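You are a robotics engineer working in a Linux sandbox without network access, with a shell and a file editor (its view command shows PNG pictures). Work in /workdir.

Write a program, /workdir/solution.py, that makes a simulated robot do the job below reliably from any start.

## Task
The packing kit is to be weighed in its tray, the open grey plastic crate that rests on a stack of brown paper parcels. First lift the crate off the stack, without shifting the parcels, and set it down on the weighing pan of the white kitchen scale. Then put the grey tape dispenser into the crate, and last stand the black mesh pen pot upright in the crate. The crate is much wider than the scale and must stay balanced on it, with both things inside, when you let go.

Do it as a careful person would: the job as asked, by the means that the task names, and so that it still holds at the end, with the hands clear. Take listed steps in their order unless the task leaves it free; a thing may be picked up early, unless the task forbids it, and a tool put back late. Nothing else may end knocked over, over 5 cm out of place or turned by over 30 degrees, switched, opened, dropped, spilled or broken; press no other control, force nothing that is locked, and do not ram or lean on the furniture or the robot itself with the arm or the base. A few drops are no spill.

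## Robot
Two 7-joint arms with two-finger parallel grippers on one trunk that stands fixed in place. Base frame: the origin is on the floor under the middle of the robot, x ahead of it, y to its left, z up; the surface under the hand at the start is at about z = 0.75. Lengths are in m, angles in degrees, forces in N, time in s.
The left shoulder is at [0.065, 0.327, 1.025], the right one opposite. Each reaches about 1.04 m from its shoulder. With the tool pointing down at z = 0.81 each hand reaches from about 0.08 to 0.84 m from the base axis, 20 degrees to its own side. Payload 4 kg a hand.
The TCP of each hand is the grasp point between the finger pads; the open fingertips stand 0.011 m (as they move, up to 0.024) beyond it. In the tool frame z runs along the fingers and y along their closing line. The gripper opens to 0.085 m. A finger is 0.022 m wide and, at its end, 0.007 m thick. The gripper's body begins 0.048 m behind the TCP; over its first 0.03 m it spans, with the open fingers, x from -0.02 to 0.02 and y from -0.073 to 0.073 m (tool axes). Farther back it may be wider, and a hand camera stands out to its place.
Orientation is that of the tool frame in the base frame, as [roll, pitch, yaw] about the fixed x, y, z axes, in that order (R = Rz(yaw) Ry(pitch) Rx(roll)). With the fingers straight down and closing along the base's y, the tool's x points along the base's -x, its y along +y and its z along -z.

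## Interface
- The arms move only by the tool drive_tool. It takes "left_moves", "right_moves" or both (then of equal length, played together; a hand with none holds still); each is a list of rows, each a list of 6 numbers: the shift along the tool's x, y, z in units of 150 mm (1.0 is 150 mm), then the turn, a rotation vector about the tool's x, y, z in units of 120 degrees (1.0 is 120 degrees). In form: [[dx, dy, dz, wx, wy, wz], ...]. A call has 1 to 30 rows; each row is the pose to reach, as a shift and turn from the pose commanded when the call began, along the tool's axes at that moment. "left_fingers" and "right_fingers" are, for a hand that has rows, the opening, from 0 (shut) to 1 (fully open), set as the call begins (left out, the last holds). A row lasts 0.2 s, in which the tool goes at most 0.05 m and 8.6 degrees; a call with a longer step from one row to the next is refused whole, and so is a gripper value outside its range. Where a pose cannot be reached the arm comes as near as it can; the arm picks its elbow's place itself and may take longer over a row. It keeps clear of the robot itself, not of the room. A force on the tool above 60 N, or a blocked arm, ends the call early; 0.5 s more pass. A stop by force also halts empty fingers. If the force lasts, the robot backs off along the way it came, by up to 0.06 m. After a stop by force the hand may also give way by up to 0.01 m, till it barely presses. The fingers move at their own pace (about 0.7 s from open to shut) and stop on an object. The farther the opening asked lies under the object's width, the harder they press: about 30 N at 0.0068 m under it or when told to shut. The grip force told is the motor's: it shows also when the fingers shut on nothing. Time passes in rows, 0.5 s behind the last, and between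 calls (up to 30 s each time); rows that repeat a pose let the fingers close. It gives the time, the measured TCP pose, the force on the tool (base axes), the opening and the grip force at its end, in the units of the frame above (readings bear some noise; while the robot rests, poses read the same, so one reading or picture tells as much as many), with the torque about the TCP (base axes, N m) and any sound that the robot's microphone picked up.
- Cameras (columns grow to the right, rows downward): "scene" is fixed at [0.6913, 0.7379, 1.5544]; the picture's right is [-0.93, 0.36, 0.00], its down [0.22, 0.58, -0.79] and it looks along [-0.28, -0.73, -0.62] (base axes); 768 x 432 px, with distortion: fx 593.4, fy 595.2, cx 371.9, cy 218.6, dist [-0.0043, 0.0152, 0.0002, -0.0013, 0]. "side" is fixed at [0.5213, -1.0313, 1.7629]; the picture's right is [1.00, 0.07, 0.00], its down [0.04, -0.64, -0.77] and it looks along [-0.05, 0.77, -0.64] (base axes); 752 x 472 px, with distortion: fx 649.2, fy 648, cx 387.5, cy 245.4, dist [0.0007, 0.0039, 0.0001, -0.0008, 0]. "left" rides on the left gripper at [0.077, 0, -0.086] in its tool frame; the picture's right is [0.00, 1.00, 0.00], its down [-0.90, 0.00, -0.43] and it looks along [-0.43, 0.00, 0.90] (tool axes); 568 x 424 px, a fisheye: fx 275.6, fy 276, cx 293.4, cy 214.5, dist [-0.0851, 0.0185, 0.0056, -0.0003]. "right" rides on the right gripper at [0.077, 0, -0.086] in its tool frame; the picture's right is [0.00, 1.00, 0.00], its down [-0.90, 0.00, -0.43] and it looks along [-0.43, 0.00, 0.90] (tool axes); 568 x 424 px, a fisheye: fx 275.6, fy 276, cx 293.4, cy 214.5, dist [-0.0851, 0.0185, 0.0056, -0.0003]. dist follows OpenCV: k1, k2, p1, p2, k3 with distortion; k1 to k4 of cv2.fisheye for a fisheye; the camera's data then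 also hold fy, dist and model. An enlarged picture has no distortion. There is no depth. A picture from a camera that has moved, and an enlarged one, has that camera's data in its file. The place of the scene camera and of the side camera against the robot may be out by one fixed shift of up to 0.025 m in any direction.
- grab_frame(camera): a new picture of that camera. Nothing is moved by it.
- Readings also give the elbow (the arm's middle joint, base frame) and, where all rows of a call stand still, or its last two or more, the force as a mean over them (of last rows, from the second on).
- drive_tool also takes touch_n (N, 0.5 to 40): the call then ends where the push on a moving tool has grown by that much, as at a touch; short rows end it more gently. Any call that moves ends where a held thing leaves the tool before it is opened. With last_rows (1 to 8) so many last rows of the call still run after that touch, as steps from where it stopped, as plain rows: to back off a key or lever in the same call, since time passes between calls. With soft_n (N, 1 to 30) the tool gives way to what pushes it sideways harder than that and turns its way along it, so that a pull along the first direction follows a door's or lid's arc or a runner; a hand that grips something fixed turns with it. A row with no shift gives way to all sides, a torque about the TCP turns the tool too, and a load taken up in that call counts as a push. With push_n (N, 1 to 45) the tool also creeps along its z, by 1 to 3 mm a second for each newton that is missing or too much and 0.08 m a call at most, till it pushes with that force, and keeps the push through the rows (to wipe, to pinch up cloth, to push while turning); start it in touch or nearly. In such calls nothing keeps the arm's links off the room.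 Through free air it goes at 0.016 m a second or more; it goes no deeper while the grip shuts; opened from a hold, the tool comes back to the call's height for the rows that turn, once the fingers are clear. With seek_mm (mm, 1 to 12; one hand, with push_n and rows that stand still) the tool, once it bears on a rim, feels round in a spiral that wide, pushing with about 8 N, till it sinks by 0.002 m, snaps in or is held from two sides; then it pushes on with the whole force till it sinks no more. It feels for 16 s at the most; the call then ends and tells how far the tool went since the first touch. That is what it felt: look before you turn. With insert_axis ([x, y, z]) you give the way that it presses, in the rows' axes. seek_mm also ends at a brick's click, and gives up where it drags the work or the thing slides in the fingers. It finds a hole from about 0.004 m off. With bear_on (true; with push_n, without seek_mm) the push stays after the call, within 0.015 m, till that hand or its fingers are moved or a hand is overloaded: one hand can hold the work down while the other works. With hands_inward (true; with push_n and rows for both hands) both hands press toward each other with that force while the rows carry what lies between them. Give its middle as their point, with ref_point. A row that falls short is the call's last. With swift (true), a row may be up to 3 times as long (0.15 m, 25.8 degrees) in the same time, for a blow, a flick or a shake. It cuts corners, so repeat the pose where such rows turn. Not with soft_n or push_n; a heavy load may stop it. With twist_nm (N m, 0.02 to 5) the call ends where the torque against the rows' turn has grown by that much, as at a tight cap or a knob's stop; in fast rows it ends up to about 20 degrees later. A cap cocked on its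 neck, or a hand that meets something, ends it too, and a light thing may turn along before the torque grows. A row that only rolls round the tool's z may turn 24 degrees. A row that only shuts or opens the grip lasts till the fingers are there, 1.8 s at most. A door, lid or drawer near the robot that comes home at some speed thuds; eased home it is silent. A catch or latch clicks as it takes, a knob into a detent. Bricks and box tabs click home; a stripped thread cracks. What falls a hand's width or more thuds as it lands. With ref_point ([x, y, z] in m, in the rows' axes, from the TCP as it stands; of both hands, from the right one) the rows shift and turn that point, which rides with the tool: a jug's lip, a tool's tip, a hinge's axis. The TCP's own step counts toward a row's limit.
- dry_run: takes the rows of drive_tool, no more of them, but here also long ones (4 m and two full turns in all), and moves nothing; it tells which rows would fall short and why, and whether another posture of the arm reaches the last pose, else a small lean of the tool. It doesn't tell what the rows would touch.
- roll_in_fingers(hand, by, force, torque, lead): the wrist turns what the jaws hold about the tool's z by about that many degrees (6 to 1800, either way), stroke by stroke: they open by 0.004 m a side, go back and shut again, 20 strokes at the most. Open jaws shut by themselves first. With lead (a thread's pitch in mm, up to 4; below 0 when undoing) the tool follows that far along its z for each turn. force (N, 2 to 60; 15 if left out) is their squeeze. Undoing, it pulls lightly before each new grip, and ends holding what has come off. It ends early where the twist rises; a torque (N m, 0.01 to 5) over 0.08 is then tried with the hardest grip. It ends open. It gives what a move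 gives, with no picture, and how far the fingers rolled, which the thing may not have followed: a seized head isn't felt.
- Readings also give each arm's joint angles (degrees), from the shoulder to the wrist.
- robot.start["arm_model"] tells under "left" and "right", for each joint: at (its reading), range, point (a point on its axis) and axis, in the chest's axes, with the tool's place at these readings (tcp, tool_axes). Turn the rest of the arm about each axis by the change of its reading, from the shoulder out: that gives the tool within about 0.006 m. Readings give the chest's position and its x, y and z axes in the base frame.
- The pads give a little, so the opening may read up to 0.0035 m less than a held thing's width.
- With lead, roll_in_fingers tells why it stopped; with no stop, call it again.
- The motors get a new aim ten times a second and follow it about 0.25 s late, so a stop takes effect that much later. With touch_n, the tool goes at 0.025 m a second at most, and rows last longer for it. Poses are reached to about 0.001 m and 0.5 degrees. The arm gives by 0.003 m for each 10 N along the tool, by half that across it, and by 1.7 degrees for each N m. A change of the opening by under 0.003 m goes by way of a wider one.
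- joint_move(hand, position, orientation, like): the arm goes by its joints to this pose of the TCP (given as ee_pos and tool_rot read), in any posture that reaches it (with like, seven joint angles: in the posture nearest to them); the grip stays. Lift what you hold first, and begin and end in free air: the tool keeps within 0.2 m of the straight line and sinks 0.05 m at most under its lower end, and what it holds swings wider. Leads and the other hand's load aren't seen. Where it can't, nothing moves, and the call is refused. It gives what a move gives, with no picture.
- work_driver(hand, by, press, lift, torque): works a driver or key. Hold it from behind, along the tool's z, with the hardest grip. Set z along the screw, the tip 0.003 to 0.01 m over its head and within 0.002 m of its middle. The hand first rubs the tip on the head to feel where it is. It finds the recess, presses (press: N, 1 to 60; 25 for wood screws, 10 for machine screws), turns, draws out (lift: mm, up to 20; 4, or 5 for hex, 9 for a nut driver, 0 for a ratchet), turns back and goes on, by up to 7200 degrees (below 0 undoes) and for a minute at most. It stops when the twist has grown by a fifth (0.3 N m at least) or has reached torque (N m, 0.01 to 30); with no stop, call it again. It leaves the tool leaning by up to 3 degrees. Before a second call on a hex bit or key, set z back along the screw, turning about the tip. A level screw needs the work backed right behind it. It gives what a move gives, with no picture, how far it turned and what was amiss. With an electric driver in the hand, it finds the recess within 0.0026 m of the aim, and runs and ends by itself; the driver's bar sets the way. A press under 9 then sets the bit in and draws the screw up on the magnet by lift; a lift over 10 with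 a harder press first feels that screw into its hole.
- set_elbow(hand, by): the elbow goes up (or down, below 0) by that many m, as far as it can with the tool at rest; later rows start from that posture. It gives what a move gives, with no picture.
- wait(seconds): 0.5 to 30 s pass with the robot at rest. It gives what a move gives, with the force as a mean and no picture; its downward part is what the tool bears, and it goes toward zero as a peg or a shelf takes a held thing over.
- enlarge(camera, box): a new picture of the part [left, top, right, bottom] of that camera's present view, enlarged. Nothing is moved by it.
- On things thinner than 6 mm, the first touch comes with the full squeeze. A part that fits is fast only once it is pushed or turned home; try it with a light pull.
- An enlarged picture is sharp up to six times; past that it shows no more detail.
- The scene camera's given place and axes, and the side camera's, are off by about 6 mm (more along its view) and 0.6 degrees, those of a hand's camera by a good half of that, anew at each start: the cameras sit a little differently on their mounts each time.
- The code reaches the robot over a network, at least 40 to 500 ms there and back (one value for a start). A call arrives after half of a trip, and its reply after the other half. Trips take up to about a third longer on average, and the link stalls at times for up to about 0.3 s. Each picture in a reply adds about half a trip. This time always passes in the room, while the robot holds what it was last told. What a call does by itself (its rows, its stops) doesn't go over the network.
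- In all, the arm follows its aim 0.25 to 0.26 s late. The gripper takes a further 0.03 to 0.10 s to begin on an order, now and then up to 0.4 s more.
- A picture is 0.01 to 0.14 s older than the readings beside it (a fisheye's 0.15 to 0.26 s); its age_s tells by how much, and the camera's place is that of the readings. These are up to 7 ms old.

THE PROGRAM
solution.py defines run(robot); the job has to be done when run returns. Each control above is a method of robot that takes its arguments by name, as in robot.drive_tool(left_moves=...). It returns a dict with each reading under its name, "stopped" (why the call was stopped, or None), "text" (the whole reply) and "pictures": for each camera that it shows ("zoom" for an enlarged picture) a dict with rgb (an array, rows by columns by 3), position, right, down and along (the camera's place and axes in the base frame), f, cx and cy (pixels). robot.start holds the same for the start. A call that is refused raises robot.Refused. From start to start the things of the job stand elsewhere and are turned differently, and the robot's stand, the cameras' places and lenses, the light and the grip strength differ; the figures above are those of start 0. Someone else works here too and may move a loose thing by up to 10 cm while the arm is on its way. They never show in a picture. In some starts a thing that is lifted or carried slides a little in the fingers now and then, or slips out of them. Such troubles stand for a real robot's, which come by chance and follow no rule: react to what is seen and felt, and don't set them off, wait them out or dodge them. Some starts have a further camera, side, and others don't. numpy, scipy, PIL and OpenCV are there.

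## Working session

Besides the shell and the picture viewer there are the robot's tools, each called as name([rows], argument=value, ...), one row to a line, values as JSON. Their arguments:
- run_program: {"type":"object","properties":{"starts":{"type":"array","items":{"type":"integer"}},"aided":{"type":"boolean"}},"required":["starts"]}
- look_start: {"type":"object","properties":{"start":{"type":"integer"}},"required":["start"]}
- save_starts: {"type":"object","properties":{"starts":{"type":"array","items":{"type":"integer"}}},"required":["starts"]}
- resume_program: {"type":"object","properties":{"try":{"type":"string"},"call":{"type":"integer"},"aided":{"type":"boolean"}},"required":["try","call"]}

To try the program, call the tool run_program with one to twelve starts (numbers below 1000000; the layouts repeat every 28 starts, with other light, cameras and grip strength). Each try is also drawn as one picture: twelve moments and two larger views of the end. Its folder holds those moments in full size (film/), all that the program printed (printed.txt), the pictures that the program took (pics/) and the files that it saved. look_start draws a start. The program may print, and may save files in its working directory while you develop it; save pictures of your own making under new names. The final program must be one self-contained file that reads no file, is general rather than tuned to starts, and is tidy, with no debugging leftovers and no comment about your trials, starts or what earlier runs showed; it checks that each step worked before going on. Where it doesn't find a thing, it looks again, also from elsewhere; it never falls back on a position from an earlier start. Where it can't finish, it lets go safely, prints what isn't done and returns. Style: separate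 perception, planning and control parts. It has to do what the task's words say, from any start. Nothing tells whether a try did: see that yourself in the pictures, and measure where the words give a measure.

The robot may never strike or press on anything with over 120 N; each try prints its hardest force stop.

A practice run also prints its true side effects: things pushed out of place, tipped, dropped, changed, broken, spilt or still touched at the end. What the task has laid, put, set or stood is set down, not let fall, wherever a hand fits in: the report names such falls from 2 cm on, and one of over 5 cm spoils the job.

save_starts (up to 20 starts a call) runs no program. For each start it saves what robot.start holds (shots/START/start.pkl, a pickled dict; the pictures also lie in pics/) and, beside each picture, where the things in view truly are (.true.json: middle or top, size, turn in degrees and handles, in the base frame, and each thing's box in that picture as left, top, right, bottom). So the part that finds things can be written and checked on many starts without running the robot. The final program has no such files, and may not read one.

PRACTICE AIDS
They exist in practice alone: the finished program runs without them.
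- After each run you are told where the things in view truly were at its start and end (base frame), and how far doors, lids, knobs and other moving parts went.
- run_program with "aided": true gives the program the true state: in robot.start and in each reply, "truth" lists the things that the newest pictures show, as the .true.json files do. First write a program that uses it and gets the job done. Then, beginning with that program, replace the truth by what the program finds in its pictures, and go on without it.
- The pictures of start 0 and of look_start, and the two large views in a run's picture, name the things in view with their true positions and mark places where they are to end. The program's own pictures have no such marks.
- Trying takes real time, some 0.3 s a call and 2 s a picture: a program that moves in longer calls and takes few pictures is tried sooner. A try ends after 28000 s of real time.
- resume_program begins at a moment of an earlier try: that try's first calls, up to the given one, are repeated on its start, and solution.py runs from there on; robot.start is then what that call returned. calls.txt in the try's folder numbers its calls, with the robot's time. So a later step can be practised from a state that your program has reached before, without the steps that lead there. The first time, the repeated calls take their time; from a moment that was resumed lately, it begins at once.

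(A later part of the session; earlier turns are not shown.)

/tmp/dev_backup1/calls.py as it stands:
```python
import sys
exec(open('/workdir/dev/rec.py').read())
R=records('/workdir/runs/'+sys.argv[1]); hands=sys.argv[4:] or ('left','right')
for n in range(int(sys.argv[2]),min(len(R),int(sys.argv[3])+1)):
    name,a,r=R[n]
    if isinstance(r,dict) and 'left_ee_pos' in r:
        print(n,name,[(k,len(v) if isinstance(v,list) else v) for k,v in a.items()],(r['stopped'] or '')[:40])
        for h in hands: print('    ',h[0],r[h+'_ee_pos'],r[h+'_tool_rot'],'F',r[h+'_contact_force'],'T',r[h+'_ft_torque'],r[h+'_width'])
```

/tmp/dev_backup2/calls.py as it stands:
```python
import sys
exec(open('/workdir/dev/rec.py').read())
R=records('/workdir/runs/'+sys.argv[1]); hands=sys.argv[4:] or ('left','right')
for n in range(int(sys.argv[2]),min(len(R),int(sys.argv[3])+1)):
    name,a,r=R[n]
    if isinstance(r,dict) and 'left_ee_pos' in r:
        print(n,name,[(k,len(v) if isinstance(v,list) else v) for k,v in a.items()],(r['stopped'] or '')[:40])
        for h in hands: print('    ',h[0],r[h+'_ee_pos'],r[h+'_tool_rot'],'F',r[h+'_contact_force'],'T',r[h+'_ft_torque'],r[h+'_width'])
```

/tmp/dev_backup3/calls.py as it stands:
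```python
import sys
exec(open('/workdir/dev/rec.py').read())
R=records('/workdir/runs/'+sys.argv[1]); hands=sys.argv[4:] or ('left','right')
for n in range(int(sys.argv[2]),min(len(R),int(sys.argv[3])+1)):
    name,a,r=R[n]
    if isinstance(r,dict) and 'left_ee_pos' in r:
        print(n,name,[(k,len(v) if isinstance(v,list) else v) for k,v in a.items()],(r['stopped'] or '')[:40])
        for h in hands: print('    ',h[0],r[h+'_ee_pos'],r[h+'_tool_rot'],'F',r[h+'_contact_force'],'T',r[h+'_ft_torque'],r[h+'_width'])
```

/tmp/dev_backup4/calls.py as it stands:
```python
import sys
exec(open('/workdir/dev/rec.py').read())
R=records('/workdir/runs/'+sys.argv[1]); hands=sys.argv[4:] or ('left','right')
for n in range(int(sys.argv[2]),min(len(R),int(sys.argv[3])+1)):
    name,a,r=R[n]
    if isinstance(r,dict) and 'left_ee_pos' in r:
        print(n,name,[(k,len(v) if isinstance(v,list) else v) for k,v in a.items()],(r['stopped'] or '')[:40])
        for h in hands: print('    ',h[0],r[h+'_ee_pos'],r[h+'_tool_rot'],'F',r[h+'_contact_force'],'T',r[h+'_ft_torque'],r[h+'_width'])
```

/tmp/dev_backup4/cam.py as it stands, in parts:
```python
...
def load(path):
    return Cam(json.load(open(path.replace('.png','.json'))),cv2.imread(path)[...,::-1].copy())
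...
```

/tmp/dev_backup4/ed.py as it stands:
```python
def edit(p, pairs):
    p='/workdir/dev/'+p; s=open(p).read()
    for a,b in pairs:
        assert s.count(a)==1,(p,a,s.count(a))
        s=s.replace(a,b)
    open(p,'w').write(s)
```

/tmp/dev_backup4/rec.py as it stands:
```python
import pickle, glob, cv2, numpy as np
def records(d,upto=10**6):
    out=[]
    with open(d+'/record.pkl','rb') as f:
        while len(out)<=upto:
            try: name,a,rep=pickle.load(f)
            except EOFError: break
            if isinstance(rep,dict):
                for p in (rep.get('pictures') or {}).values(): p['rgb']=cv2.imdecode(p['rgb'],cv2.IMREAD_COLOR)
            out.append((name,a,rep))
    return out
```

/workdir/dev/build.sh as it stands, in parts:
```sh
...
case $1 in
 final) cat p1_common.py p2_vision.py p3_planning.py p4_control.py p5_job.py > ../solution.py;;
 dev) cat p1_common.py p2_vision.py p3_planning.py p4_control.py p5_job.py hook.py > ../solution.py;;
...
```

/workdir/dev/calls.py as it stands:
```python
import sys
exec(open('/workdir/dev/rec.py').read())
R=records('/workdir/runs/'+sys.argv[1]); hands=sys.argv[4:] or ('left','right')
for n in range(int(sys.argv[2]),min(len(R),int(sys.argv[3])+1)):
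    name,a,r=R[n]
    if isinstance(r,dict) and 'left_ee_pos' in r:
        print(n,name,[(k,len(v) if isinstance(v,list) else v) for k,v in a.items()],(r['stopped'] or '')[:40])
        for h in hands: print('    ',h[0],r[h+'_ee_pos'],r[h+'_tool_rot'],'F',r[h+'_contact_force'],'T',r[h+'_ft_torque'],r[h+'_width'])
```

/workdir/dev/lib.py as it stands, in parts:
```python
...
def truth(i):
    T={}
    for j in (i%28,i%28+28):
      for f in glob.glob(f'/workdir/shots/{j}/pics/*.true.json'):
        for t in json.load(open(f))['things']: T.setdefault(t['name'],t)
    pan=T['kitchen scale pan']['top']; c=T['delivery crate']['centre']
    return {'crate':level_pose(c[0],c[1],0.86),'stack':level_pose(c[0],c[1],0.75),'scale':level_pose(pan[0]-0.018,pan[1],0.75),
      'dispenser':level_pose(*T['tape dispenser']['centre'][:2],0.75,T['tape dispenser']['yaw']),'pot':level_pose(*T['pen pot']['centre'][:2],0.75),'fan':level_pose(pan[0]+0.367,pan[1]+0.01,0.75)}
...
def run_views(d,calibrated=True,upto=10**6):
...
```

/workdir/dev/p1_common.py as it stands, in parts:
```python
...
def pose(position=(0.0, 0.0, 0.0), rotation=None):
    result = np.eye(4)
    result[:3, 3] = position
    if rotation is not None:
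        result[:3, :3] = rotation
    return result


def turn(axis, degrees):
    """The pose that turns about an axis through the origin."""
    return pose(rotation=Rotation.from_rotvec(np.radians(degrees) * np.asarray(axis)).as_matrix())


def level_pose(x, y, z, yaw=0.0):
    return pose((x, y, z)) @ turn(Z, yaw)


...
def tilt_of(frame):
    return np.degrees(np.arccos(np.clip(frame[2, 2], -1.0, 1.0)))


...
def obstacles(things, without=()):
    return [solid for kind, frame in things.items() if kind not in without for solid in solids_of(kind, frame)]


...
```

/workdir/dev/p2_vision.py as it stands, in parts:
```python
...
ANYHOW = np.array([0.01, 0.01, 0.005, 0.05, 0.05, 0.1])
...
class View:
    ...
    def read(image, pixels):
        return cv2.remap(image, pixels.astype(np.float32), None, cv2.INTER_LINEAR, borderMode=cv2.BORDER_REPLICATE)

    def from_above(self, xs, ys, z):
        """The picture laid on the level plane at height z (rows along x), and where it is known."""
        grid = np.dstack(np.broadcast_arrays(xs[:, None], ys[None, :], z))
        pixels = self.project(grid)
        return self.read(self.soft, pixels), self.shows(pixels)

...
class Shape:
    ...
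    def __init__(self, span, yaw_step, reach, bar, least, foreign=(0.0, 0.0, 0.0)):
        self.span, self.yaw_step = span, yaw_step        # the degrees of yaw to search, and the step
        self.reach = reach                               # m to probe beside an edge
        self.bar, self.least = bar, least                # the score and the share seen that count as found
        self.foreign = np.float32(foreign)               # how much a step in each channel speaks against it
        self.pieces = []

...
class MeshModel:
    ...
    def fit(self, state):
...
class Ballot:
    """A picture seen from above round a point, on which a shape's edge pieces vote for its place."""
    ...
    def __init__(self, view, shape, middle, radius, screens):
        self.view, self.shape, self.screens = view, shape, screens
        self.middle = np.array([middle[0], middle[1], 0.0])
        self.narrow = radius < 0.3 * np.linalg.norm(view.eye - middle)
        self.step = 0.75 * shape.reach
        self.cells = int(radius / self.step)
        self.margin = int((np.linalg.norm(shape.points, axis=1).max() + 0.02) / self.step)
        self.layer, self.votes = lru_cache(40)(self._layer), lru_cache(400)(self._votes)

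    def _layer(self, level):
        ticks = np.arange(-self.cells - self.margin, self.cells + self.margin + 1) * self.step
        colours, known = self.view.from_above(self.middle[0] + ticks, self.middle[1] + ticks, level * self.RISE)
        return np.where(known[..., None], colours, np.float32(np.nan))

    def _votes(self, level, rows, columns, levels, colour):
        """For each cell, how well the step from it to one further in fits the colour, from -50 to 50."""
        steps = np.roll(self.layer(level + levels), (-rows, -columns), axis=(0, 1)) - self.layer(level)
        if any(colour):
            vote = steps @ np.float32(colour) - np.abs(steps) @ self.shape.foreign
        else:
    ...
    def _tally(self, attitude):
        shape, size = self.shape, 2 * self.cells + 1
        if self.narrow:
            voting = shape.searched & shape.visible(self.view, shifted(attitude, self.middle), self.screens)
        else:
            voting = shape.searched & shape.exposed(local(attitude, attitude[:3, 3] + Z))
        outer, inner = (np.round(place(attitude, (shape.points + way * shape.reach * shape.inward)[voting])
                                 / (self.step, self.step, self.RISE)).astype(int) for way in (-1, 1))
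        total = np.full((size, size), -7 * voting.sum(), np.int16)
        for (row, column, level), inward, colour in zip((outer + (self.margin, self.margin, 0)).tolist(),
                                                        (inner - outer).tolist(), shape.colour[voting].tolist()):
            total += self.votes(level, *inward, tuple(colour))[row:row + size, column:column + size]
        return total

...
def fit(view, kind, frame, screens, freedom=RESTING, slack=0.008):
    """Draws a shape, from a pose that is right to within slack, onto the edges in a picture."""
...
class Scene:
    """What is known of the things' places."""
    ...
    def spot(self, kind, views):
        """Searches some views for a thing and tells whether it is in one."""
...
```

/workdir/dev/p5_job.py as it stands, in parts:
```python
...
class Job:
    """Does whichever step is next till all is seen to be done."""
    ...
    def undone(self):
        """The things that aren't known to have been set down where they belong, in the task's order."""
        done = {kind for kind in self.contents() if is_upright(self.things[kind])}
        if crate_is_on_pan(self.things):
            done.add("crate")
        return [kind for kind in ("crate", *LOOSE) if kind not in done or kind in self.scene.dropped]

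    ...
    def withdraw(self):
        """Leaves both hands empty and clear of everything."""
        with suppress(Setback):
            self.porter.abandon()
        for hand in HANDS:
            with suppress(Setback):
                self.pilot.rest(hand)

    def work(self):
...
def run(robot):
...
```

```bash
cd /workdir/dev; sed -n 60,128p ../runs/033_start116/log.txt | cut -c1-200; python3 calls.py 033_start116 28 71 | cut -c1-220
```

```text
[ 26  103.8]  is_in_the_way dispenser (0.5623,-0.0989,0.7680 y10.0 t0.0) -> False 
[ 26  103.8]  is_in_the_way pot (0.5623,-0.0989,0.7680 y10.0 t0.0) -> False 
[ 26  103.8]  carry_crate (0.5623,-0.0989,0.7680 y10.0 t0.0)
[ 27  103.8]   take crate
[ 29  118.0]    look left
[ 30  118.0]    look right
[ 31  118.0]     track <view left 30> crate -> <crate (0.4605,0.2999,0.8600 y0.3 t0.0) 0.90/0.29> 
[ 31  118.0]     recognise <view left 30> crate (0.4591,0.2999,0.8600 y0.2 t0.0) 0.1300 -> <crate (0.4605,0.2999,0.8600 y0.3 t0.0) 0.90/0.29> 
[ 31  118.0]    confirm <view left 30> crate -> None 
[ 31  118.0]     track <view right 31> scale -> <scale (0.4930,-0.1018,0.7500 y0.4 t0.0) 0.92/0.92> 
[ 31  118.0]     recognise <view right 31> scale (0.4903,-0.1013,0.7500 y0.3 t0.0) 0.1300 -> <scale (0.4930,-0.1018,0.7500 y0.4 t0.0) 0.92/0.92> 
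[ 31  118.0]    confirm <view right 31> scale -> None 
[ 31  118.0]    grip crate
[ 33  128.6]     look left
[ 34  128.6]     is_still_there <view left 34> crate -> True 
[ 35  133.0]   set_down (0.5623,-0.0989,0.7680 y10.0 t0.0)
[ 35  133.0]    bring_crate (0.5623,-0.0989,0.7680 y10.0 t0.0)
[ 36  136.5]     look right
[ 37  136.5]         TRUE delivery crate [0.461, 0.302, 0.943] -90.0 2
[ 37  136.5]     track <view right 37> crate -> <crate (0.4617,0.3040,0.8837 y0.5 t2.2) 0.92/0.26> 
[ 37  136.5]      track <view right 37> scale -> <scale (0.4928,-0.1022,0.7500 y0.4 t0.0) 0.90/0.90> 
[ 37  136.5]      recognise <view right 37> scale (0.4903,-0.1013,0.7500 y0.3 t0.0) 0.1300 -> <scale (0.4928,-0.1022,0.7500 y0.4 t0.0) 0.90/0.90> 
[ 37  136.5]     confirm <view right 37> scale -> None 
[ 38  141.8]     ! stopped in row 9 (left hand): the held thing left the tool; the commanded pose is now the  []
[ 38  141.8]    bring_crate  RAISED Slip('the held thing slipped out of the fingers')
[ 38  141.8]   set_down  RAISED Slip('the held thing slipped out of the fingers')
[ 38  141.8]   retake_crate left
[ 40  147.8]    look left
[ 41  147.8]        TRUE delivery crate [0.493, 0.159, 0.933] -86.0 4
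[ 41  147.8]    recognise <view left 41> crate (0.4969,0.1627,0.8919 y3.8 t0.1) 0.0800 -> <crate (0.5410,0.1590,0.8742 y3.9 t3.7) 0.83/0.32> 18.4s
[ 41  147.8]    look right
[ 42  147.8]        TRUE delivery crate [0.493, 0.16, 0.932] -86.0 4
[ 42  147.8]    recognise <view right 42> crate (0.4969,0.1627,0.8919 y3.8 t0.1) 0.0800 -> <crate (0.4954,0.1553,0.8731 y3.8 t4.1) 0.91/0.26> 18.0s
[ 43  192.6]    grip crate
[ 45  199.6]     look left
[ 46  199.6]         TRUE delivery crate [0.493, 0.159, 0.933] -87.0 4
[ 46  199.6]     is_still_there <view left 46> crate -> True 
[ 47  204.0]   set_down (0.5623,-0.0989,0.7680 y10.0 t0.0)
[ 47  204.0]    bring_crate (0.5623,-0.0989,0.7680 y10.0 t0.0)
[ 48  207.5]     look right
[ 49  207.5]         TRUE delivery crate [0.495, 0.154, 0.948] -86.0 1
[ 49  207.5]     track <view right 49> crate -> <crate (0.5438,0.1569,0.8881 y3.9 t1.5) 0.75/0.20> 
[ 50  212.3]     look right
[ 51  212.3]         TRUE delivery crate [0.503, 0.025, 0.946] -83.0 1
[ 51  212.3]     track <view right 51> crate -> <crate (0.5527,0.0315,0.8874 y7.0 t0.9) 0.70/0.20> 
[ 52  217.1]     look right
[ 53  217.1]         TRUE delivery crate [0.514, -0.108, 0.95] -80.0 1
[ 53  217.1]     track <view right 53> crate -> <crate (0.5628,-0.0996,0.8912 y10.0 t0.3) 0.69/0.20> 
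[ 54  221.2]    lower (0.5623,-0.0989,0.7680 y10.0 t0.0)
[ 56  230.9]     ! stopped in row 6 (left hand): the force on the tool changed by as much as was asked; the c ['heard: click']
[ 57  233.1]     weigh  -> 2.8450 
[ 59  237.4]     weigh  -> 1.6850 
[ 61  241.5]     weigh  -> 1.2300 
[ 63  245.8]     weigh  -> -0.7700 
[ 63  245.8]    let_go 
[ 65  252.8]  inspect 
[ 65  252.8]   rest left
[ 67  260.0]   look_at right
[ 70  268.9]    look right
[ 71  268.9]        TRUE delivery crate [0.512, -0.107, 0.828] -80.0 0
[ 71  268.9]    track <view right 71> scale -> <scale (0.4940,-0.0752,0.7500 y9.6 t0.0) 0.68/0.20> 
[ 71  268.9]    recognise <view right 71> scale (0.4903,-0.1013,0.7500 y0.3 t0.0) 0.1300 -> None 
[ 71  268.9]   confirm <view right 71> scale RAISED Setback('the scale has moved')
[ 71  268.9]  inspect  RAISED Setback('the scale has moved')
[ 71  268.9] move_crate  RAISED Setback('the scale has moved')
[ 71  268.9] move_crate 
[ 71  268.9]  plan_berth  RAISED Setback('there is no room for the crate on the scale')
[ 71  268.9] move_crate  RAISED Setback('there is no room for the crate on the scale')
[ 71  268.9] move_crate 
28 drive_tool [('left_moves', 5), ('left_fingers', 0.4), ('right_moves', 5), ('right_fingers', 0.4)] 
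     l [0.767, 0.1226, 0.9121] [-179.7, 30.2, 149.9] F [-0.3, -0.2, -0.7] T [-0.02, -0.01, 0.03] 0.0339
     r [0.3598, -0.5992, 1.1306] [-179.7, -0.2, 135.0] F [-0.2, 1.0, 0.1] T [0.04, 0.01, 0.0] 0.0347
29 drive_tool [('left_moves', 28), ('right_moves', 28)] 
     l [0.467, 0.4744, 1.0256] [179.8, -9.9, -179.5] F [0.3, 0.0, -0.6] T [-0.01, 0.0, 0.0] 0.0339
     r [0.4496, 0.1247, 1.0259] [180.0, 9.9, -180.0] F [-0.9, -0.2, -0.4] T [-0.01, 0.04, 0.01] 0.0347
32 drive_tool [('left_moves', 3), ('right_moves', 3)] 
     l [0.4691, 0.4752, 1.0249] [-179.7, -10.1, 179.9] F [0.4, 0.1, 1.3] T [0.0, -0.04, 0.01] 0.0339
     r [0.4521, 0.1252, 1.0248] [-179.9, 9.9, -179.5] F [-0.5, -0.5, -0.2] T [0.01, -0.01, 0.03] 0.0347
33 drive_tool [('left_moves', 12), ('right_moves', 12), ('touch_n', 5.0)] 
     l [0.4606, 0.4753, 0.9769] [179.8, -9.9, -179.5] F [0.5, -0.8, 0.2] T [0.0, 0.01, 0.01] 0.0339
     r [0.4606, 0.1246, 0.9763] [180.0, 9.9, -179.5] F [0.5, 0.1, -0.6] T [-0.03, -0.02, -0.02] 0.0347
35 drive_tool [('left_moves', 5), ('left_fingers', 0.0), ('right_moves', 5), ('right_fingers', 0.0)] 
     l [0.4606, 0.475, 0.9769] [179.9, -9.9, -179.8] F [0.7, -1.3, 2.1] T [-0.07, 0.38, -0.17] 0.0099
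     r [0.4607, 0.1249, 0.9765] [179.8, 10.1, -179.9] F [1.3, 0.2, -0.4] T [0.05, -0.32, -0.31] 0.01
36 drive_tool [('left_moves', 9), ('right_moves', 9)] 
     l [0.4609, 0.4749, 1.0062] [179.2, -10.1, -179.6] F [-0.4, 1.0, -7.9] T [1.12, -0.05, -0.01] 0.0104
     r [0.4611, 0.1247, 1.0066] [179.4, 9.9, -180.0] F [0.2, 0.2, 0.7] T [0.25, 0.07, -0.14] 0.01
38 drive_tool [('left_moves', 12), ('right_moves', 12)] stopped in row 9 (left hand): the held t
     l [0.4852, 0.3375, 1.0081] [-178.7, -9.8, -176.6] F [-0.7, -1.0, 0.2] T [0.09, -0.04, -0.01] 0.0
     r [0.5032, -0.0114, 1.0167] [-177.3, 9.9, -175.8] F [0.2, -0.3, -4.6] T [-0.19, -0.1, 0.39] 0.01
39 drive_tool [('left_moves', 5), ('left_fingers', 0.4)] 
     l [0.485, 0.339, 1.0077] [-178.7, -9.9, -176.5] F [-0.2, 0.4, -0.7] T [0.01, -0.02, 0.0] 0.0342
     r [0.5033, -0.0106, 1.0163] [-177.5, 9.9, -175.8] F [-0.9, 0.4, -4.2] T [-0.24, -0.22, 0.16] 0.01
40 drive_tool [('left_moves', 7)] 
     l [0.4937, 0.3414, 1.0565] [-178.7, -9.9, -176.5] F [0.1, -0.5, 0.3] T [-0.01, 0.03, -0.01] 0.0342
     r [0.5035, -0.0105, 1.0162] [-177.5, 10.0, -175.8] F [1.0, -0.5, -5.4] T [-0.22, 0.28, -0.11] 0.01
43 drive_tool [('right_moves', 4)] 
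     l [0.4936, 0.3414, 1.0565] [-178.7, -9.9, -176.5] F [0.3, 0.2, -0.3] T [0.03, 0.01, 0.03] 0.0342
     r [0.5032, -0.0095, 1.0165] [-175.8, 9.9, -175.9] F [-0.5, 0.5, -4.0] T [0.23, 0.02, 0.12] 0.01
44 drive_tool [('left_moves', 6)] 
     l [0.5265, 0.3436, 1.0295] [-176.5, 0.7, -176.4] F [-0.3, 0.0, 0.9] T [-0.01, -0.01, -0.01] 0.0342
     r [0.5033, -0.0096, 1.0167] [-175.6, 9.9, -175.8] F [-0.8, 0.6, -2.8] T [0.01, 0.07, 0.12] 0.01
45 drive_tool [('left_moves', 13), ('touch_n', 5.0)] 
     l [0.5273, 0.341, 0.9784] [-176.5, 0.7, -175.9] F [-0.5, 0.1, -0.4] T [0.01, 0.04, -0.03] 0.0342
     r [0.5033, -0.0098, 1.0164] [-175.6, 10.0, -175.8] F [-0.4, 0.9, -4.0] T [0.08, 0.12, 0.04] 0.01
47 drive_tool [('left_moves', 5), ('left_fingers', 0.0)] 
     l [0.5272, 0.3405, 0.9786] [-176.1, 0.5, -176.2] F [-0.3, -0.1, 0.6] T [0.02, -0.14, -0.15] 0.01
     r [0.5034, -0.0096, 1.0165] [-175.5, 10.0, -175.8] F [-0.4, 0.4, -3.2] T [-0.04, -0.1, 0.27] 0.01
48 drive_tool [('right_moves', 9), ('left_moves', 9)] 
     l [0.5291, 0.3327, 1.0052] [-179.6, 0.1, -176.1] F [-1.0, -0.8, -2.4] T [0.03, -0.29, -0.23] 0.01
     r [0.5062, -0.0194, 1.0217] [-179.4, 9.6, -176.3] F [1.0, 1.5, -3.6] T [-0.08, 0.07, -0.04] 0.01
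50 drive_tool [('left_moves', 8), ('right_moves', 8)] 
     l [0.5261, 0.2031, 1.0079] [179.3, 1.3, -173.0] F [0.8, 0.2, -4.4] T [0.01, -0.16, -0.31] 0.01
     r [0.5196, -0.1498, 1.0223] [-179.9, 11.0, -173.4] F [0.1, -0.2, -2.6] T [0.07, 0.04, 0.21] 0.01
52 drive_tool [('left_moves', 8), ('right_moves', 8)] 
     l [0.5283, 0.0725, 1.0092] [-179.9, 0.5, -170.0] F [-0.1, 0.7, -5.0] T [0.07, -0.06, -0.33] 0.01
     r [0.5404, -0.2801, 1.0291] [-179.1, 10.4, -170.3] F [0.4, -0.8, -4.2] T [0.08, -0.09, 0.33] 0.01
54 drive_tool [('left_moves', 3), ('right_moves', 3)] 
     l [0.5276, 0.0729, 1.0084] [179.9, 0.5, -170.0] F [0.5, 1.2, -4.5] T [0.19, -0.01, -0.3] 0.01
     r [0.5401, -0.2797, 1.0269] [-179.3, 10.4, -170.3] F [-0.1, -1.5, -3.7] T [0.11, -0.13, 0.39] 0.01
55 drive_tool [('left_moves', 28), ('right_moves', 28), ('touch_n', 4.0)] 
     l [0.5285, 0.0724, 0.897] [179.9, 0.6, -170.1] F [-0.9, 0.6, -3.2] T [-0.38, 0.07, -0.34] 0.01
     r [0.5398, -0.2802, 0.914] [-179.3, 10.4, -170.4] F [0.4, -1.0, -5.2] T [-0.03, -0.26, 0.04] 0.01
56 drive_tool [('left_moves', 15), ('right_moves', 15), ('touch_n', 4.0)] stopped in row 6 (left hand): the force 
     l [0.5279, 0.0725, 0.8912] [179.8, 0.4, -170.1] F [0.0, -1.2, -2.1] T [-0.39, 0.0, -0.37] 0.01
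     r [0.5398, -0.2803, 0.9087] [-179.3, 10.0, -170.3] F [-0.2, 1.9, -4.1] T [0.12, 0.1, 0.28] 0.01
57 wait [('seconds', 0.5)] 
     l [0.5281, 0.0727, 0.8913] [179.7, 0.4, -170.1] F [-0.4, -0.2, -3.8] T [-0.11, -0.26, -0.14] 0.01
     r [0.5398, -0.2802, 0.9084] [-179.4, 10.1, -170.3] F [0.2, 0.2, -2.5] T [0.0, 0.39, 0.12] 0.01
58 drive_tool [('left_moves', 3), ('right_moves', 3)] 
     l [0.5279, 0.0729, 0.8901] [179.8, 0.3, -170.2] F [-0.2, -1.3, -0.5] T [-0.28, 0.0, -0.44] 0.01
     r [0.5392, -0.2796, 0.9083] [-179.2, 10.0, -170.4] F [0.3, 0.4, -3.4] T [-0.07, 0.36, 0.41] 0.01
59 wait [('seconds', 0.5)] 
     l [0.5277, 0.0726, 0.8898] [179.8, 0.3, -170.1] F [-1.8, -1.4, 0.3] T [-0.35, 0.09, -0.43] 0.01
     r [0.5394, -0.2798, 0.9083] [-179.0, 10.1, -170.4] F [0.3, 0.9, -3.9] T [-0.18, 0.3, 0.13] 0.01
60 drive_tool [('left_moves', 3), ('right_moves', 3)] 
     l [0.5282, 0.0728, 0.8897] [179.7, 0.1, -170.1] F [0.5, -0.9, 0.0] T [-0.39, 0.2, -0.39] 0.01
     r [0.5395, -0.2799, 0.9072] [-179.3, 10.0, -170.5] F [0.3, 0.9, -2.9] T [-0.07, 0.17, 0.43] 0.01
61 wait [('seconds', 0.5)] 
     l [0.528, 0.0727, 0.8896] [179.6, 0.2, -170.1] F [-0.6, -0.1, -0.8] T [-0.39, 0.38, -0.41] 0.01
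     r [0.5394, -0.28, 0.9071] [-179.2, 10.0, -170.5] F [0.1, -0.8, -2.8] T [-0.13, 0.01, 0.38] 0.01
62 drive_tool [('left_moves', 3), ('right_moves', 3)] 
     l [0.5281, 0.0725, 0.8897] [179.6, 0.2, -170.1] F [-0.1, 0.6, 2.8] T [-0.24, 0.2, -0.46] 0.01
     r [0.5393, -0.2803, 0.9062] [-179.7, 10.2, -170.5] F [1.3, -1.2, -2.4] T [-0.26, 0.25, 0.23] 0.01
63 wait [('seconds', 0.5)] 
     l [0.5279, 0.0727, 0.8897] [179.6, 0.2, -170.1] F [1.1, 1.8, 4.5] T [-0.34, 0.45, -0.48] 0.01
     r [0.5392, -0.2802, 0.9062] [-179.7, 10.2, -170.5] F [-0.2, 0.0, -2.4] T [-0.22, 0.0, 0.21] 0.01
64 drive_tool [('left_moves', 5), ('left_fingers', 0.3529411764705882), ('right_moves', 5), ('right_fingers', 0.3529411764705882)] 
     l [0.5278, 0.0727, 0.8902] [179.3, 0.2, -170.1] F [0.1, 0.2, 0.1] T [0.01, 0.02, 0.01] 0.0292
     r [0.5402, -0.28, 0.9051] [-179.9, 10.9, -170.6] F [0.2, 0.2, -0.6] T [0.0, -0.04, 0.06] 0.0295
65 drive_tool [('left_moves', 7), ('right_moves', 7)] 
     l [0.5277, 0.0728, 0.9375] [179.7, 0.6, -170.1] F [0.8, 0.3, 1.2] T [0.0, 0.02, 0.01] 0.0292
     r [0.5312, -0.2814, 0.9544] [-179.9, 11.0, -170.6] F [0.7, 0.0, -0.4] T [0.02, 0.03, 0.0] 0.0295
67 drive_tool [('left_moves', 23)] 
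     l [0.3587, 0.5995, 1.1295] [-179.8, 0.1, -134.9] F [-0.8, 0.1, 0.5] T [0.02, 0.03, -0.01] 0.0292
     r [0.5307, -0.2818, 0.9545] [-179.9, 11.0, -170.6] F [-0.3, 0.6, 0.1] T [-0.01, 0.0, -0.02] 0.0295
69 drive_tool [('right_moves', 13)] 
     l [0.3587, 0.5995, 1.1296] [-179.8, 0.1, -134.9] F [-0.7, 1.0, -0.1] T [0.0, 0.03, -0.02] 0.0292
     r [0.399, -0.103, 0.9821] [180.0, -0.1, 179.9] F [0.8, 0.0, -0.2] T [-0.02, -0.02, 0.02] 0.0295
70 drive_tool [('right_moves', 5), ('right_fingers', 1.0)] 
     l [0.3587, 0.5996, 1.1296] [-179.8, 0.1, -134.9] F [0.4, -0.1, 0.4] T [0.0, -0.02, 0.04] 0.0292
     r [0.399, -0.103, 0.9822] [180.0, -0.1, 179.9] F [0.0, -0.6, 1.1] T [-0.03, 0.0, 0.01] 0.0853
```

```bash
cd /workdir/dev; cat rec.py; python3 - <<'E'
from lib import *
for n,(name,a,rep) in enumerate(records('/workdir/runs/033_start118',100)):
    print(n,name, rep.get('time_s') if isinstance(rep,dict) else rep)
E
ls -la --time-style=full-iso ../runs/033_start11*/log.txt ../runs/033_start11*/solution.py; dmesg 2>/dev/null | tail -20
```

```text
import pickle, glob, cv2, numpy as np
def records(d,upto=10**6):
    out=[]
    with open(d+'/record.pkl','rb') as f:
        while len(out)<=upto:
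            try: name,a,rep=pickle.load(f)
            except EOFError: break
            if isinstance(rep,dict):
                for p in (rep.get('pictures') or {}).values(): p['rgb']=cv2.imdecode(p['rgb'],cv2.IMREAD_COLOR)
            out.append((name,a,rep))
    return out
0 start 0.0
1 joint_move 17.1
2 dry_run None
3 drive_tool 25.9
4 grab_frame None
5 dry_run None
6 drive_tool 32.0
7 grab_frame None
8 dry_run None
9 drive_tool 67.0
10 dry_run None
-rw-r--r-- 1 agent agent  11999 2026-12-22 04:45:26.115359765 +0000 ../runs/033_start112/log.txt
-rw-r--r-- 1 agent agent 117497 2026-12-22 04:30:52.786686931 +0000 ../runs/033_start112/solution.py
-rw-r--r-- 1 agent agent  11851 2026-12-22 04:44:54.578440568 +0000 ../runs/033_start113/log.txt
-rw-r--r-- 1 agent agent 117497 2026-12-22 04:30:52.671975397 +0000 ../runs/033_start113/solution.py
-rw-r--r-- 1 agent agent  15036 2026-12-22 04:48:28.378465076 +0000 ../runs/033_start114/log.txt
-rw-r--r-- 1 agent agent 117497 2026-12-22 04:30:50.266367115 +0000 ../runs/033_start114/solution.py
-rw-r--r-- 1 agent agent   9352 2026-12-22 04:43:16.478044119 +0000 ../runs/033_start115/log.txt
-rw-r--r-- 1 agent agent 117497 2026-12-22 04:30:09.334040459 +0000 ../runs/033_start115/solution.py
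-rw-r--r-- 1 agent agent   9060 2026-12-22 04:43:27.179642749 +0000 ../runs/033_start116/log.txt
-rw-r--r-- 1 agent agent 117497 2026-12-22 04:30:08.654938913 +0000 ../runs/033_start116/solution.py
-rw-r--r-- 1 agent agent   9800 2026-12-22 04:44:03.188406282 +0000 ../runs/033_start117/log.txt
-rw-r--r-- 1 agent agent 117497 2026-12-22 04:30:09.460131584 +0000 ../runs/033_start117/solution.py
-rw-r--r-- 1 agent agent   1069 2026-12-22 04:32:19.392121045 +0000 ../runs/033_start118/log.txt
-rw-r--r-- 1 agent agent 117497 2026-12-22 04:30:08.866410839 +0000 ../runs/033_start118/solution.py
-rw-r--r-- 1 agent agent  12665 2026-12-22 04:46:37.506599539 +0000 ../runs/033_start119/log.txt
-rw-r--r-- 1 agent agent 117497 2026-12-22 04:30:53.204621983 +0000 ../runs/033_start119/solution.py
```

View /workdir/runs/033_start116/film.png

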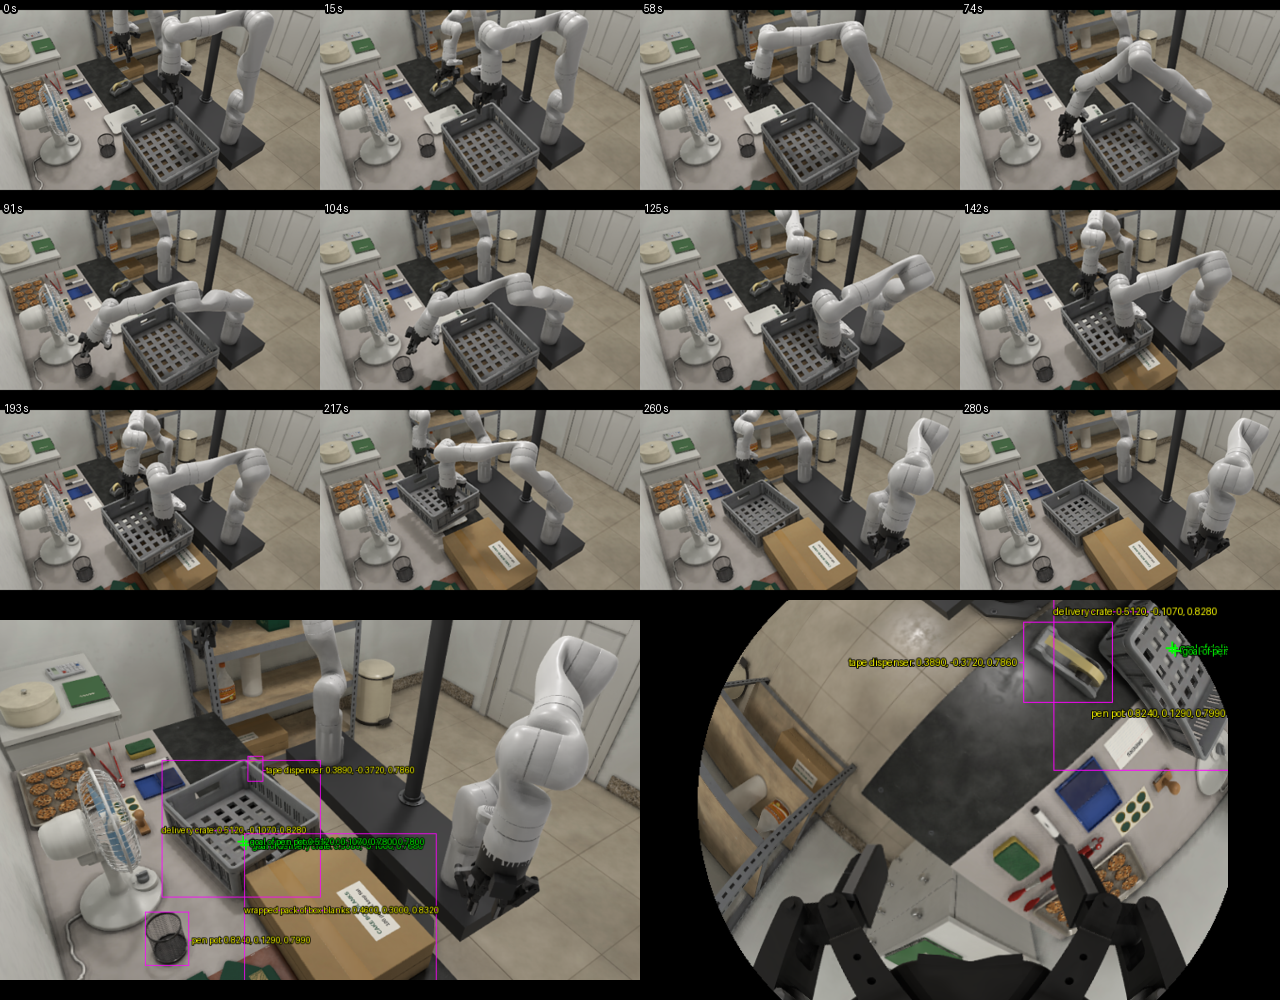

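```bash
cd /workdir/dev; cat > t_alias.py <<'E'
from lib import *
V={v.call:v for v in run_views('033_start116')}
T=truth(116)
for c,f in ((41,level_pose(0.5410,0.159,0.8742,3.9)@turn(X,-3.7)),(42,level_pose(0.5410,0.159,0.8742,3.9)@turn(X,-3.7)),(49,level_pose(0.5438,0.1569,0.8881,3.9)),(51,level_pose(0.5527,0.0315,0.8874,7)),(53,level_pose(0.5628,-0.0996,0.8912,10))):
    v=V[c]; scr=obstacles({k:T[k] for k in('stack','scale','fan')})
    f=fit(v,'crate',f,scr,ANYHOW).frame
    print(c,v.hand)
    for dx,dy in product((-1,0,1),(-1,0,1)):
        s=fit(v,'crate',f@pose((0.048*dx,0.0429*dy,0)),scr,ANYHOW)
        print('  ',dx,dy,s.frame[:3,3].round(4),round(tilt_of(s.frame),1),f'{s.score:.2f} {s.seen:.2f} {s.merit:.3f}')
E
python3 t_alias.py
```

```text
41 left
   -1 -1 [0.4965 0.1118 0.875 ] 4.0 0.81 0.24 0.400
   -1 0 [0.4935 0.1548 0.8722] 4.2 0.91 0.37 0.559
   -1 1 [0.4907 0.1976 0.8693] 4.1 0.66 0.27 0.347
   0 -1 [0.5439 0.116  0.8766] 3.6 0.71 0.22 0.330
   0 0 [0.541  0.159  0.8742] 3.7 0.83 0.32 0.467
   0 1 [0.5378 0.203  0.8733] 2.8 0.61 0.23 0.292
   1 -1 [0.5913 0.1201 0.8782] 3.1 0.63 0.16 0.250
   1 0 [0.589  0.1619 0.8753] 4.3 0.71 0.23 0.343
   1 1 [0.5844 0.2077 0.8768] 1.8 0.52 0.18 0.219
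42 right
   -1 -1 [0.498  0.1116 0.8767] 4.7 0.66 0.20 0.294
   -1 0 [0.4953 0.1553 0.873 ] 4.1 0.91 0.26 0.461
   -1 1 [0.4923 0.1991 0.8691] 3.8 0.83 0.18 0.349
   0 -1 [0.5455 0.115  0.8764] 4.3 0.60 0.17 0.247
   0 0 [0.5431 0.1584 0.8722] 4.3 0.76 0.21 0.348
   0 1 [0.5399 0.2014 0.869 ] 4.9 0.62 0.13 0.221
   1 -1 [0.5927 0.1185 0.8769] 2.9 0.51 0.08 0.146
   1 0 [0.5893 0.1601 0.8748] 4.7 0.64 0.11 0.212
   1 1 [0.5835 0.1947 0.8755] 7.9 0.52 0.08 0.148
49 right
   -1 -1 [0.4986 0.1099 0.8905] 1.7 0.64 0.18 0.276
   -1 0 [0.4959 0.1536 0.8892] 0.8 0.90 0.25 0.453
   -1 1 [0.4929 0.1973 0.8877] 1.5 0.80 0.17 0.327
   0 -1 [0.5459 0.1128 0.89  ] 2.0 0.58 0.16 0.233
   0 0 [0.5437 0.157  0.888 ] 1.5 0.74 0.20 0.335
   0 1 [0.5405 0.1998 0.8878] 1.6 0.68 0.14 0.254
   1 -1 [0.5919 0.1138 0.8912] 2.9 0.51 0.08 0.147
   1 0 [0.5901 0.1585 0.8894] 1.6 0.65 0.11 0.217
   1 1 [0.5877 0.2015 0.8882] 1.9 0.64 0.09 0.197
51 right
   -1 -1 [ 0.5104 -0.0173  0.8861] 0.6 0.59 0.18 0.252
   -1 0 [0.505  0.0251 0.8868] 0.6 0.80 0.22 0.376
   -1 1 [0.4998 0.069  0.8861] 0.6 0.80 0.16 0.323
   0 -1 [ 0.5569 -0.0135  0.8892] 0.4 0.53 0.15 0.203
   0 0 [0.5527 0.0313 0.8874] 0.9 0.70 0.20 0.313
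   0 1 [0.5474 0.0743 0.8878] 0.9 0.64 0.13 0.234
   1 -1 [ 0.6073 -0.0032  0.8859] 1.9 0.45 0.07 0.121
   1 0 [0.5989 0.0356 0.8898] 0.6 0.61 0.11 0.202
   1 1 [0.594  0.0784 0.8893] 0.1 0.57 0.09 0.169
53 right
   -1 -1 [ 0.5232 -0.1497  0.8902] 0.7 0.60 0.18 0.254
   -1 0 [ 0.5155 -0.1086  0.891 ] 1.2 0.82 0.23 0.395
   -1 1 [ 0.508  -0.065   0.8898] 1.0 0.75 0.15 0.294
   0 -1 [ 0.5702 -0.1421  0.8914] 0.1 0.54 0.15 0.208
   0 0 [ 0.5628 -0.0997  0.8912] 0.3 0.69 0.19 0.303
   0 1 [ 0.5551 -0.0583  0.8917] 0.6 0.59 0.12 0.208
   1 -1 [ 0.6145 -0.1346  0.896 ] 2.6 0.41 0.07 0.109
   1 0 [ 0.6102 -0.0912  0.8912] 0.2 0.57 0.10 0.184
   1 1 [ 0.6021 -0.0512  0.8924] 0.8 0.51 0.08 0.139
```

```bash
cd /workdir/dev; rm -rf /tmp/dev_backup6; cp -r /workdir/dev /tmp/dev_backup6
cat > replay.py <<'E'
"""replay.py RUN : feeds the recorded replies to the present code; reports the first differing call and peak memory."""
import resource,os
from lib import *
class Diverged(BaseException): pass
class Replay:
    class Refused(Exception): pass
    def __init__(s,d):
        s.f=open(d+'/record.pkl','rb'); s.n=0; s.peak=0; s.start=s._next()[2]
    def _next(s):
        try: name,a,rep=pickle.load(s.f)
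        except EOFError: raise Diverged('end of record')
        if isinstance(rep,dict):
            for p in (rep.get('pictures') or {}).values(): p['rgb']=cv2.imdecode(p['rgb'],cv2.IMREAD_COLOR)
        return name,a,rep
    def __getattr__(s,name):
        def call(**a):
            s.n+=1; n,b,rep=s._next(); m=resource.getrusage(resource.RUSAGE_SELF).ru_maxrss/1024
            if m>s.peak+25 and '-v' in sys.argv: print('  call',s.n,name,round(m),'MB',round(time.process_time()),'s'); s.peak=m
            if n!=name or set(a)!=set(b): raise Diverged(f'call {s.n}: {name} {list(a)} was {n} {list(b)}')
            for k in a:
                if 'moves' in k and np.abs(np.array(a[k])[-1]-np.array(b[k])[-1]).max()>0.04: raise Diverged(f'call {s.n}: {name} {k} {np.round(a[k][-1],2)} was {np.round(b[k][-1],2)}')
            if isinstance(rep,str): raise s.Refused(rep)
            return rep
        return call
r=Replay('/workdir/runs/'+sys.argv[1])
try:
    job=Job(r); job.work(); job.withdraw(); print('undone',job.undone())
except Diverged as e: print('DIVERGED',e)
print(sys.argv[1],'calls',r.n,'peak',round(resource.getrusage(resource.RUSAGE_SELF).ru_maxrss/1024),'MB cpu',round(time.process_time()))
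E
(python3 replay.py 033_start114 -v > /tmp/r1.txt 2>&1 &  python3 replay.py 033_start119 -v > /tmp/r2.txt 2>&1; wait); cat /tmp/r1.txt /tmp/r2.txt; grep -h "scale" ../runs/0[123]*/printed.txt | grep Setback | sort | uniq -c; grep -l "Setback: the scale" ../runs/*/printed.txt
```

```text
  call 1 dry_run 196 MB 4 s
  call 7 dry_run 723 MB 29 s
The pot is set aside first.
Setback: the held thing slipped out of the fingers.
Setback: the held thing slipped out of the fingers.
undone []
033_start114 calls 150 peak 723 MB cpu 76
  call 1 dry_run 196 MB 4 s
The pot is set aside first.
  call 7 dry_run 703 MB 30 s
Setback: the pot has moved.
The pot is set aside first.
undone []
033_start119 calls 124 peak 703 MB cpu 66
      1 Setback: the scale has moved.
      6 Setback: there is no room for the crate on the scale.
../runs/033_start116/printed.txt
```

```bash
cd /workdir/dev; cat ed.py; cat > /tmp/e.py <<'E'
exec(open('ed.py').read())
edit('p2_vision.py',[
('''        self.margin = int((np.linalg.norm(shape.points, axis=1).max() + 0.02) / self.step)
        self.layer, self.votes = lru_cache(40)(self._layer), lru_cache(400)(self._votes)

    def _layer(self, level):
        ticks = np.arange(-self.cells - self.margin, self.cells + self.margin + 1) * self.step
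        colours, known = self.view.from_above(self.middle[0] + ticks, self.middle[1] + ticks, level * self.RISE)
        return np.where(known[..., None], colours, np.float32(np.nan))

    def _votes(self, level, rows, columns, levels, colour):
        """For each cell, how well the step from it to one further in fits the colour, from -50 to 50."""
        steps = np.roll(self.layer(level + levels), (-rows, -columns), axis=(0, 1)) - self.layer(level)
''','''        self.margin = int((np.linalg.norm(shape.points, axis=1).max() + 0.02) / self.step)

    @lru_cache(16)
    def _layer(self, level):
        ticks = np.arange(-self.cells - self.margin, self.cells + self.margin + 1) * self.step
        colours, known = self.view.from_above(self.middle[0] + ticks, self.middle[1] + ticks, level * self.RISE)
        return np.where(known[..., None], colours, np.float32(np.nan))

    @lru_cache(120)
    def _votes(self, level, rows, columns, levels, colour):
        """For each cell, how well the step from it to one further in fits the colour, from -50 to 50."""
        steps = np.roll(self._layer(level + levels), (-rows, -columns), axis=(0, 1)) - self._layer(level)
'''),
("total += self.votes(level,","total += self._votes(level,"),
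])
E
python3 /tmp/e.py; python3 t_mem.py; python3 - <<'E'
import cProfile,pstats
from lib import *
V=run_views('033_start118'); sc=Scene()
for k in ('crate','scale','stack','fan'): sc.spot(k,V)
Ballot._layer.cache_clear();Ballot._votes.cache_clear()
cProfile.run("sc.spot('dispenser',V)",'/tmp/prof'); pstats.Stats('/tmp/prof').sort_stats('tottime').print_stats(8)
print(Ballot._layer.cache_info(),Ballot._votes.cache_info())
E
```

```text
def edit(p, pairs):
    p='/workdir/dev/'+p; s=open(p).read()
    for a,b in pairs:
        assert s.count(a)==1,(p,a,s.count(a))
        s=s.replace(a,b)
    open(p,'w').write(s)
import 100.37109375
views 4 133.30859375 133.44921875
crate True 3.9 179.85546875 179.5546875
scale True 2.6 186.3046875 185.12890625
stack True 0.2 186.3046875 185.12890625
fan True 1.2 186.3046875 185.13671875
dispenser True 19.7 203.984375 188.7109375
pot False 5.6 268.62890625 246.5859375
Tue Dec 22 04:54:01 2026    /tmp/prof

         674078 function calls in 22.230 seconds

   Ordered by: internal time
   List reduced from 212 to 8 due to restriction <8>

   ncalls  tottime  percall  cumtime  percall filename:lineno(function)
     5097    7.256    0.001   17.748    0.003 <string>:670(_votes)
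      552    1.852    0.003   19.831    0.036 <string>:680(_tally)
     2873    0.656    0.000    1.640    0.001 <string>:305(project)
    17631    0.614    0.000    0.629    0.000 <string>:89(local)


CacheInfo(hits=10126, misses=68, maxsize=16, currsize=16) CacheInfo(hits=31335, misses=5097, maxsize=120, currsize=120)
```

```bash
cd /workdir/dev; cat > /tmp/e.py <<'E'
exec(open('ed.py').read())
edit('p2_vision.py',[
('''        return np.where(known[..., None], colours, np.float32(np.nan))
''','''        return [np.where(known, channel, np.float32(np.nan)) for channel in cv2.split(250.0 * colours)]
'''),
('''        steps = np.roll(self._layer(level + levels), (-rows, -columns), axis=(0, 1)) - self._layer(level)
        if any(colour):
            vote = steps @ np.float32(colour) - np.abs(steps) @ self.shape.foreign
        else:
            vote = np.abs(steps) @ np.float32([1.0, 1.0, 0.0]) - 0.1
        return np.nan_to_num(np.clip(250.0 * vote, -50.0, 50.0)).astype(np.int8)
''','''        vote, unsigned = (0.0, -self.shape.foreign) if any(colour) else (-25.0, (1.0, 1.0, 0.0))
        for outer, inner, *weights in zip(self._layer(level), self._layer(level + levels), colour, unsigned):
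            if any(weights):
                steps = np.roll(inner, (-rows, -columns), axis=(0, 1)) - outer
                vote += cv2.addWeighted(steps, weights[0], np.abs(steps), weights[1], 0.0)
        return cv2.patchNaNs(vote.clip(-50.0, 50.0), 0.0).astype(np.int8)
'''),
("self.foreign = np.float32(foreign)               #","self.foreign = np.array(foreign)                 #"),
])
E
python3 /tmp/e.py; python3 t_mem.py; python3 - <<'E'
import cProfile,pstats
from lib import *
V=run_views('033_start118'); sc=Scene()
for k in ('crate','scale','stack','fan'): sc.spot(k,V)
Ballot._layer.cache_clear();Ballot._votes.cache_clear()
cProfile.run("sc.spot('dispenser',V)",'/tmp/prof'); pstats.Stats('/tmp/prof').sort_stats('tottime').print_stats(8)
print(Ballot._layer.cache_info(),Ballot._votes.cache_info())
cProfile.run("sc.spot('pot',V)",'/tmp/prof'); pstats.Stats('/tmp/prof').sort_stats('tottime').print_stats(8)
print(Ballot._layer.cache_info(),Ballot._votes.cache_info())
E
```

```text
import 100.4609375
views 4 133.3125 133.484375
crate True 3.8 179.93359375 172.109375
scale True 1.8 185.07421875 179.453125
stack True 0.3 185.07421875 179.453125
fan True 1.1 185.07421875 179.46484375
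dispenser True 12.2 205.6875 195.35546875
pot False 3.0 271.37109375 249.36328125
Tue Dec 22 04:55:15 2026    /tmp/prof

         658991 function calls in 10.873 seconds

   Ordered by: internal time
   List reduced from 207 to 8 due to restriction <8>

   ncalls  tottime  percall  cumtime  percall filename:lineno(function)
     5097    2.145    0.000    7.597    0.001 <string>:670(_votes)
      552    1.346    0.002    9.120    0.017 <string>:680(_tally)
    10194    1.177    0.000    1.177    0.000 {addWeighted}
    17631    0.505    0.000    0.515    0.000 <string>:89(local)
     2873    0.501    0.000    1.286    0.000 <string>:305(project)
    10098    0.333    0.000    0.333    0.000 {method 'astype' of 'numpy.ndarray' objects}


CacheInfo(hits=10126, misses=68, maxsize=16, currsize=16) CacheInfo(hits=31335, misses=5097, maxsize=120, currsize=120)
Tue Dec 22 04:55:18 2026    /tmp/prof

         214212 function calls in 2.856 seconds

   Ordered by: internal time
   List reduced from 205 to 8 due to restriction <8>

   ncalls  tottime  percall  cumtime  percall filename:lineno(function)
     1353    0.346    0.000    0.836    0.001 <string>:305(project)
     8364    0.280    0.000    0.285    0.000 <string>:89(local)
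      528    0.214    0.000    1.791    0.003 <string>:670(_votes)
    12409    0.183    0.000    0.183    0.000 {method 'reduce' of 'numpy.ufunc' objects}
      214    0.151    0.001    0.210    0.001 <string>:315(shows)
     2470    0.122    0.000    0.344    0.000 <string>:135(hides)
      528    0.110    0.000    0.110    0.000 {addWeighted}


CacheInfo(hits=11158, misses=92, maxsize=16, currsize=16) CacheInfo(hits=31815, misses=5625, maxsize=120, currsize=120)
```

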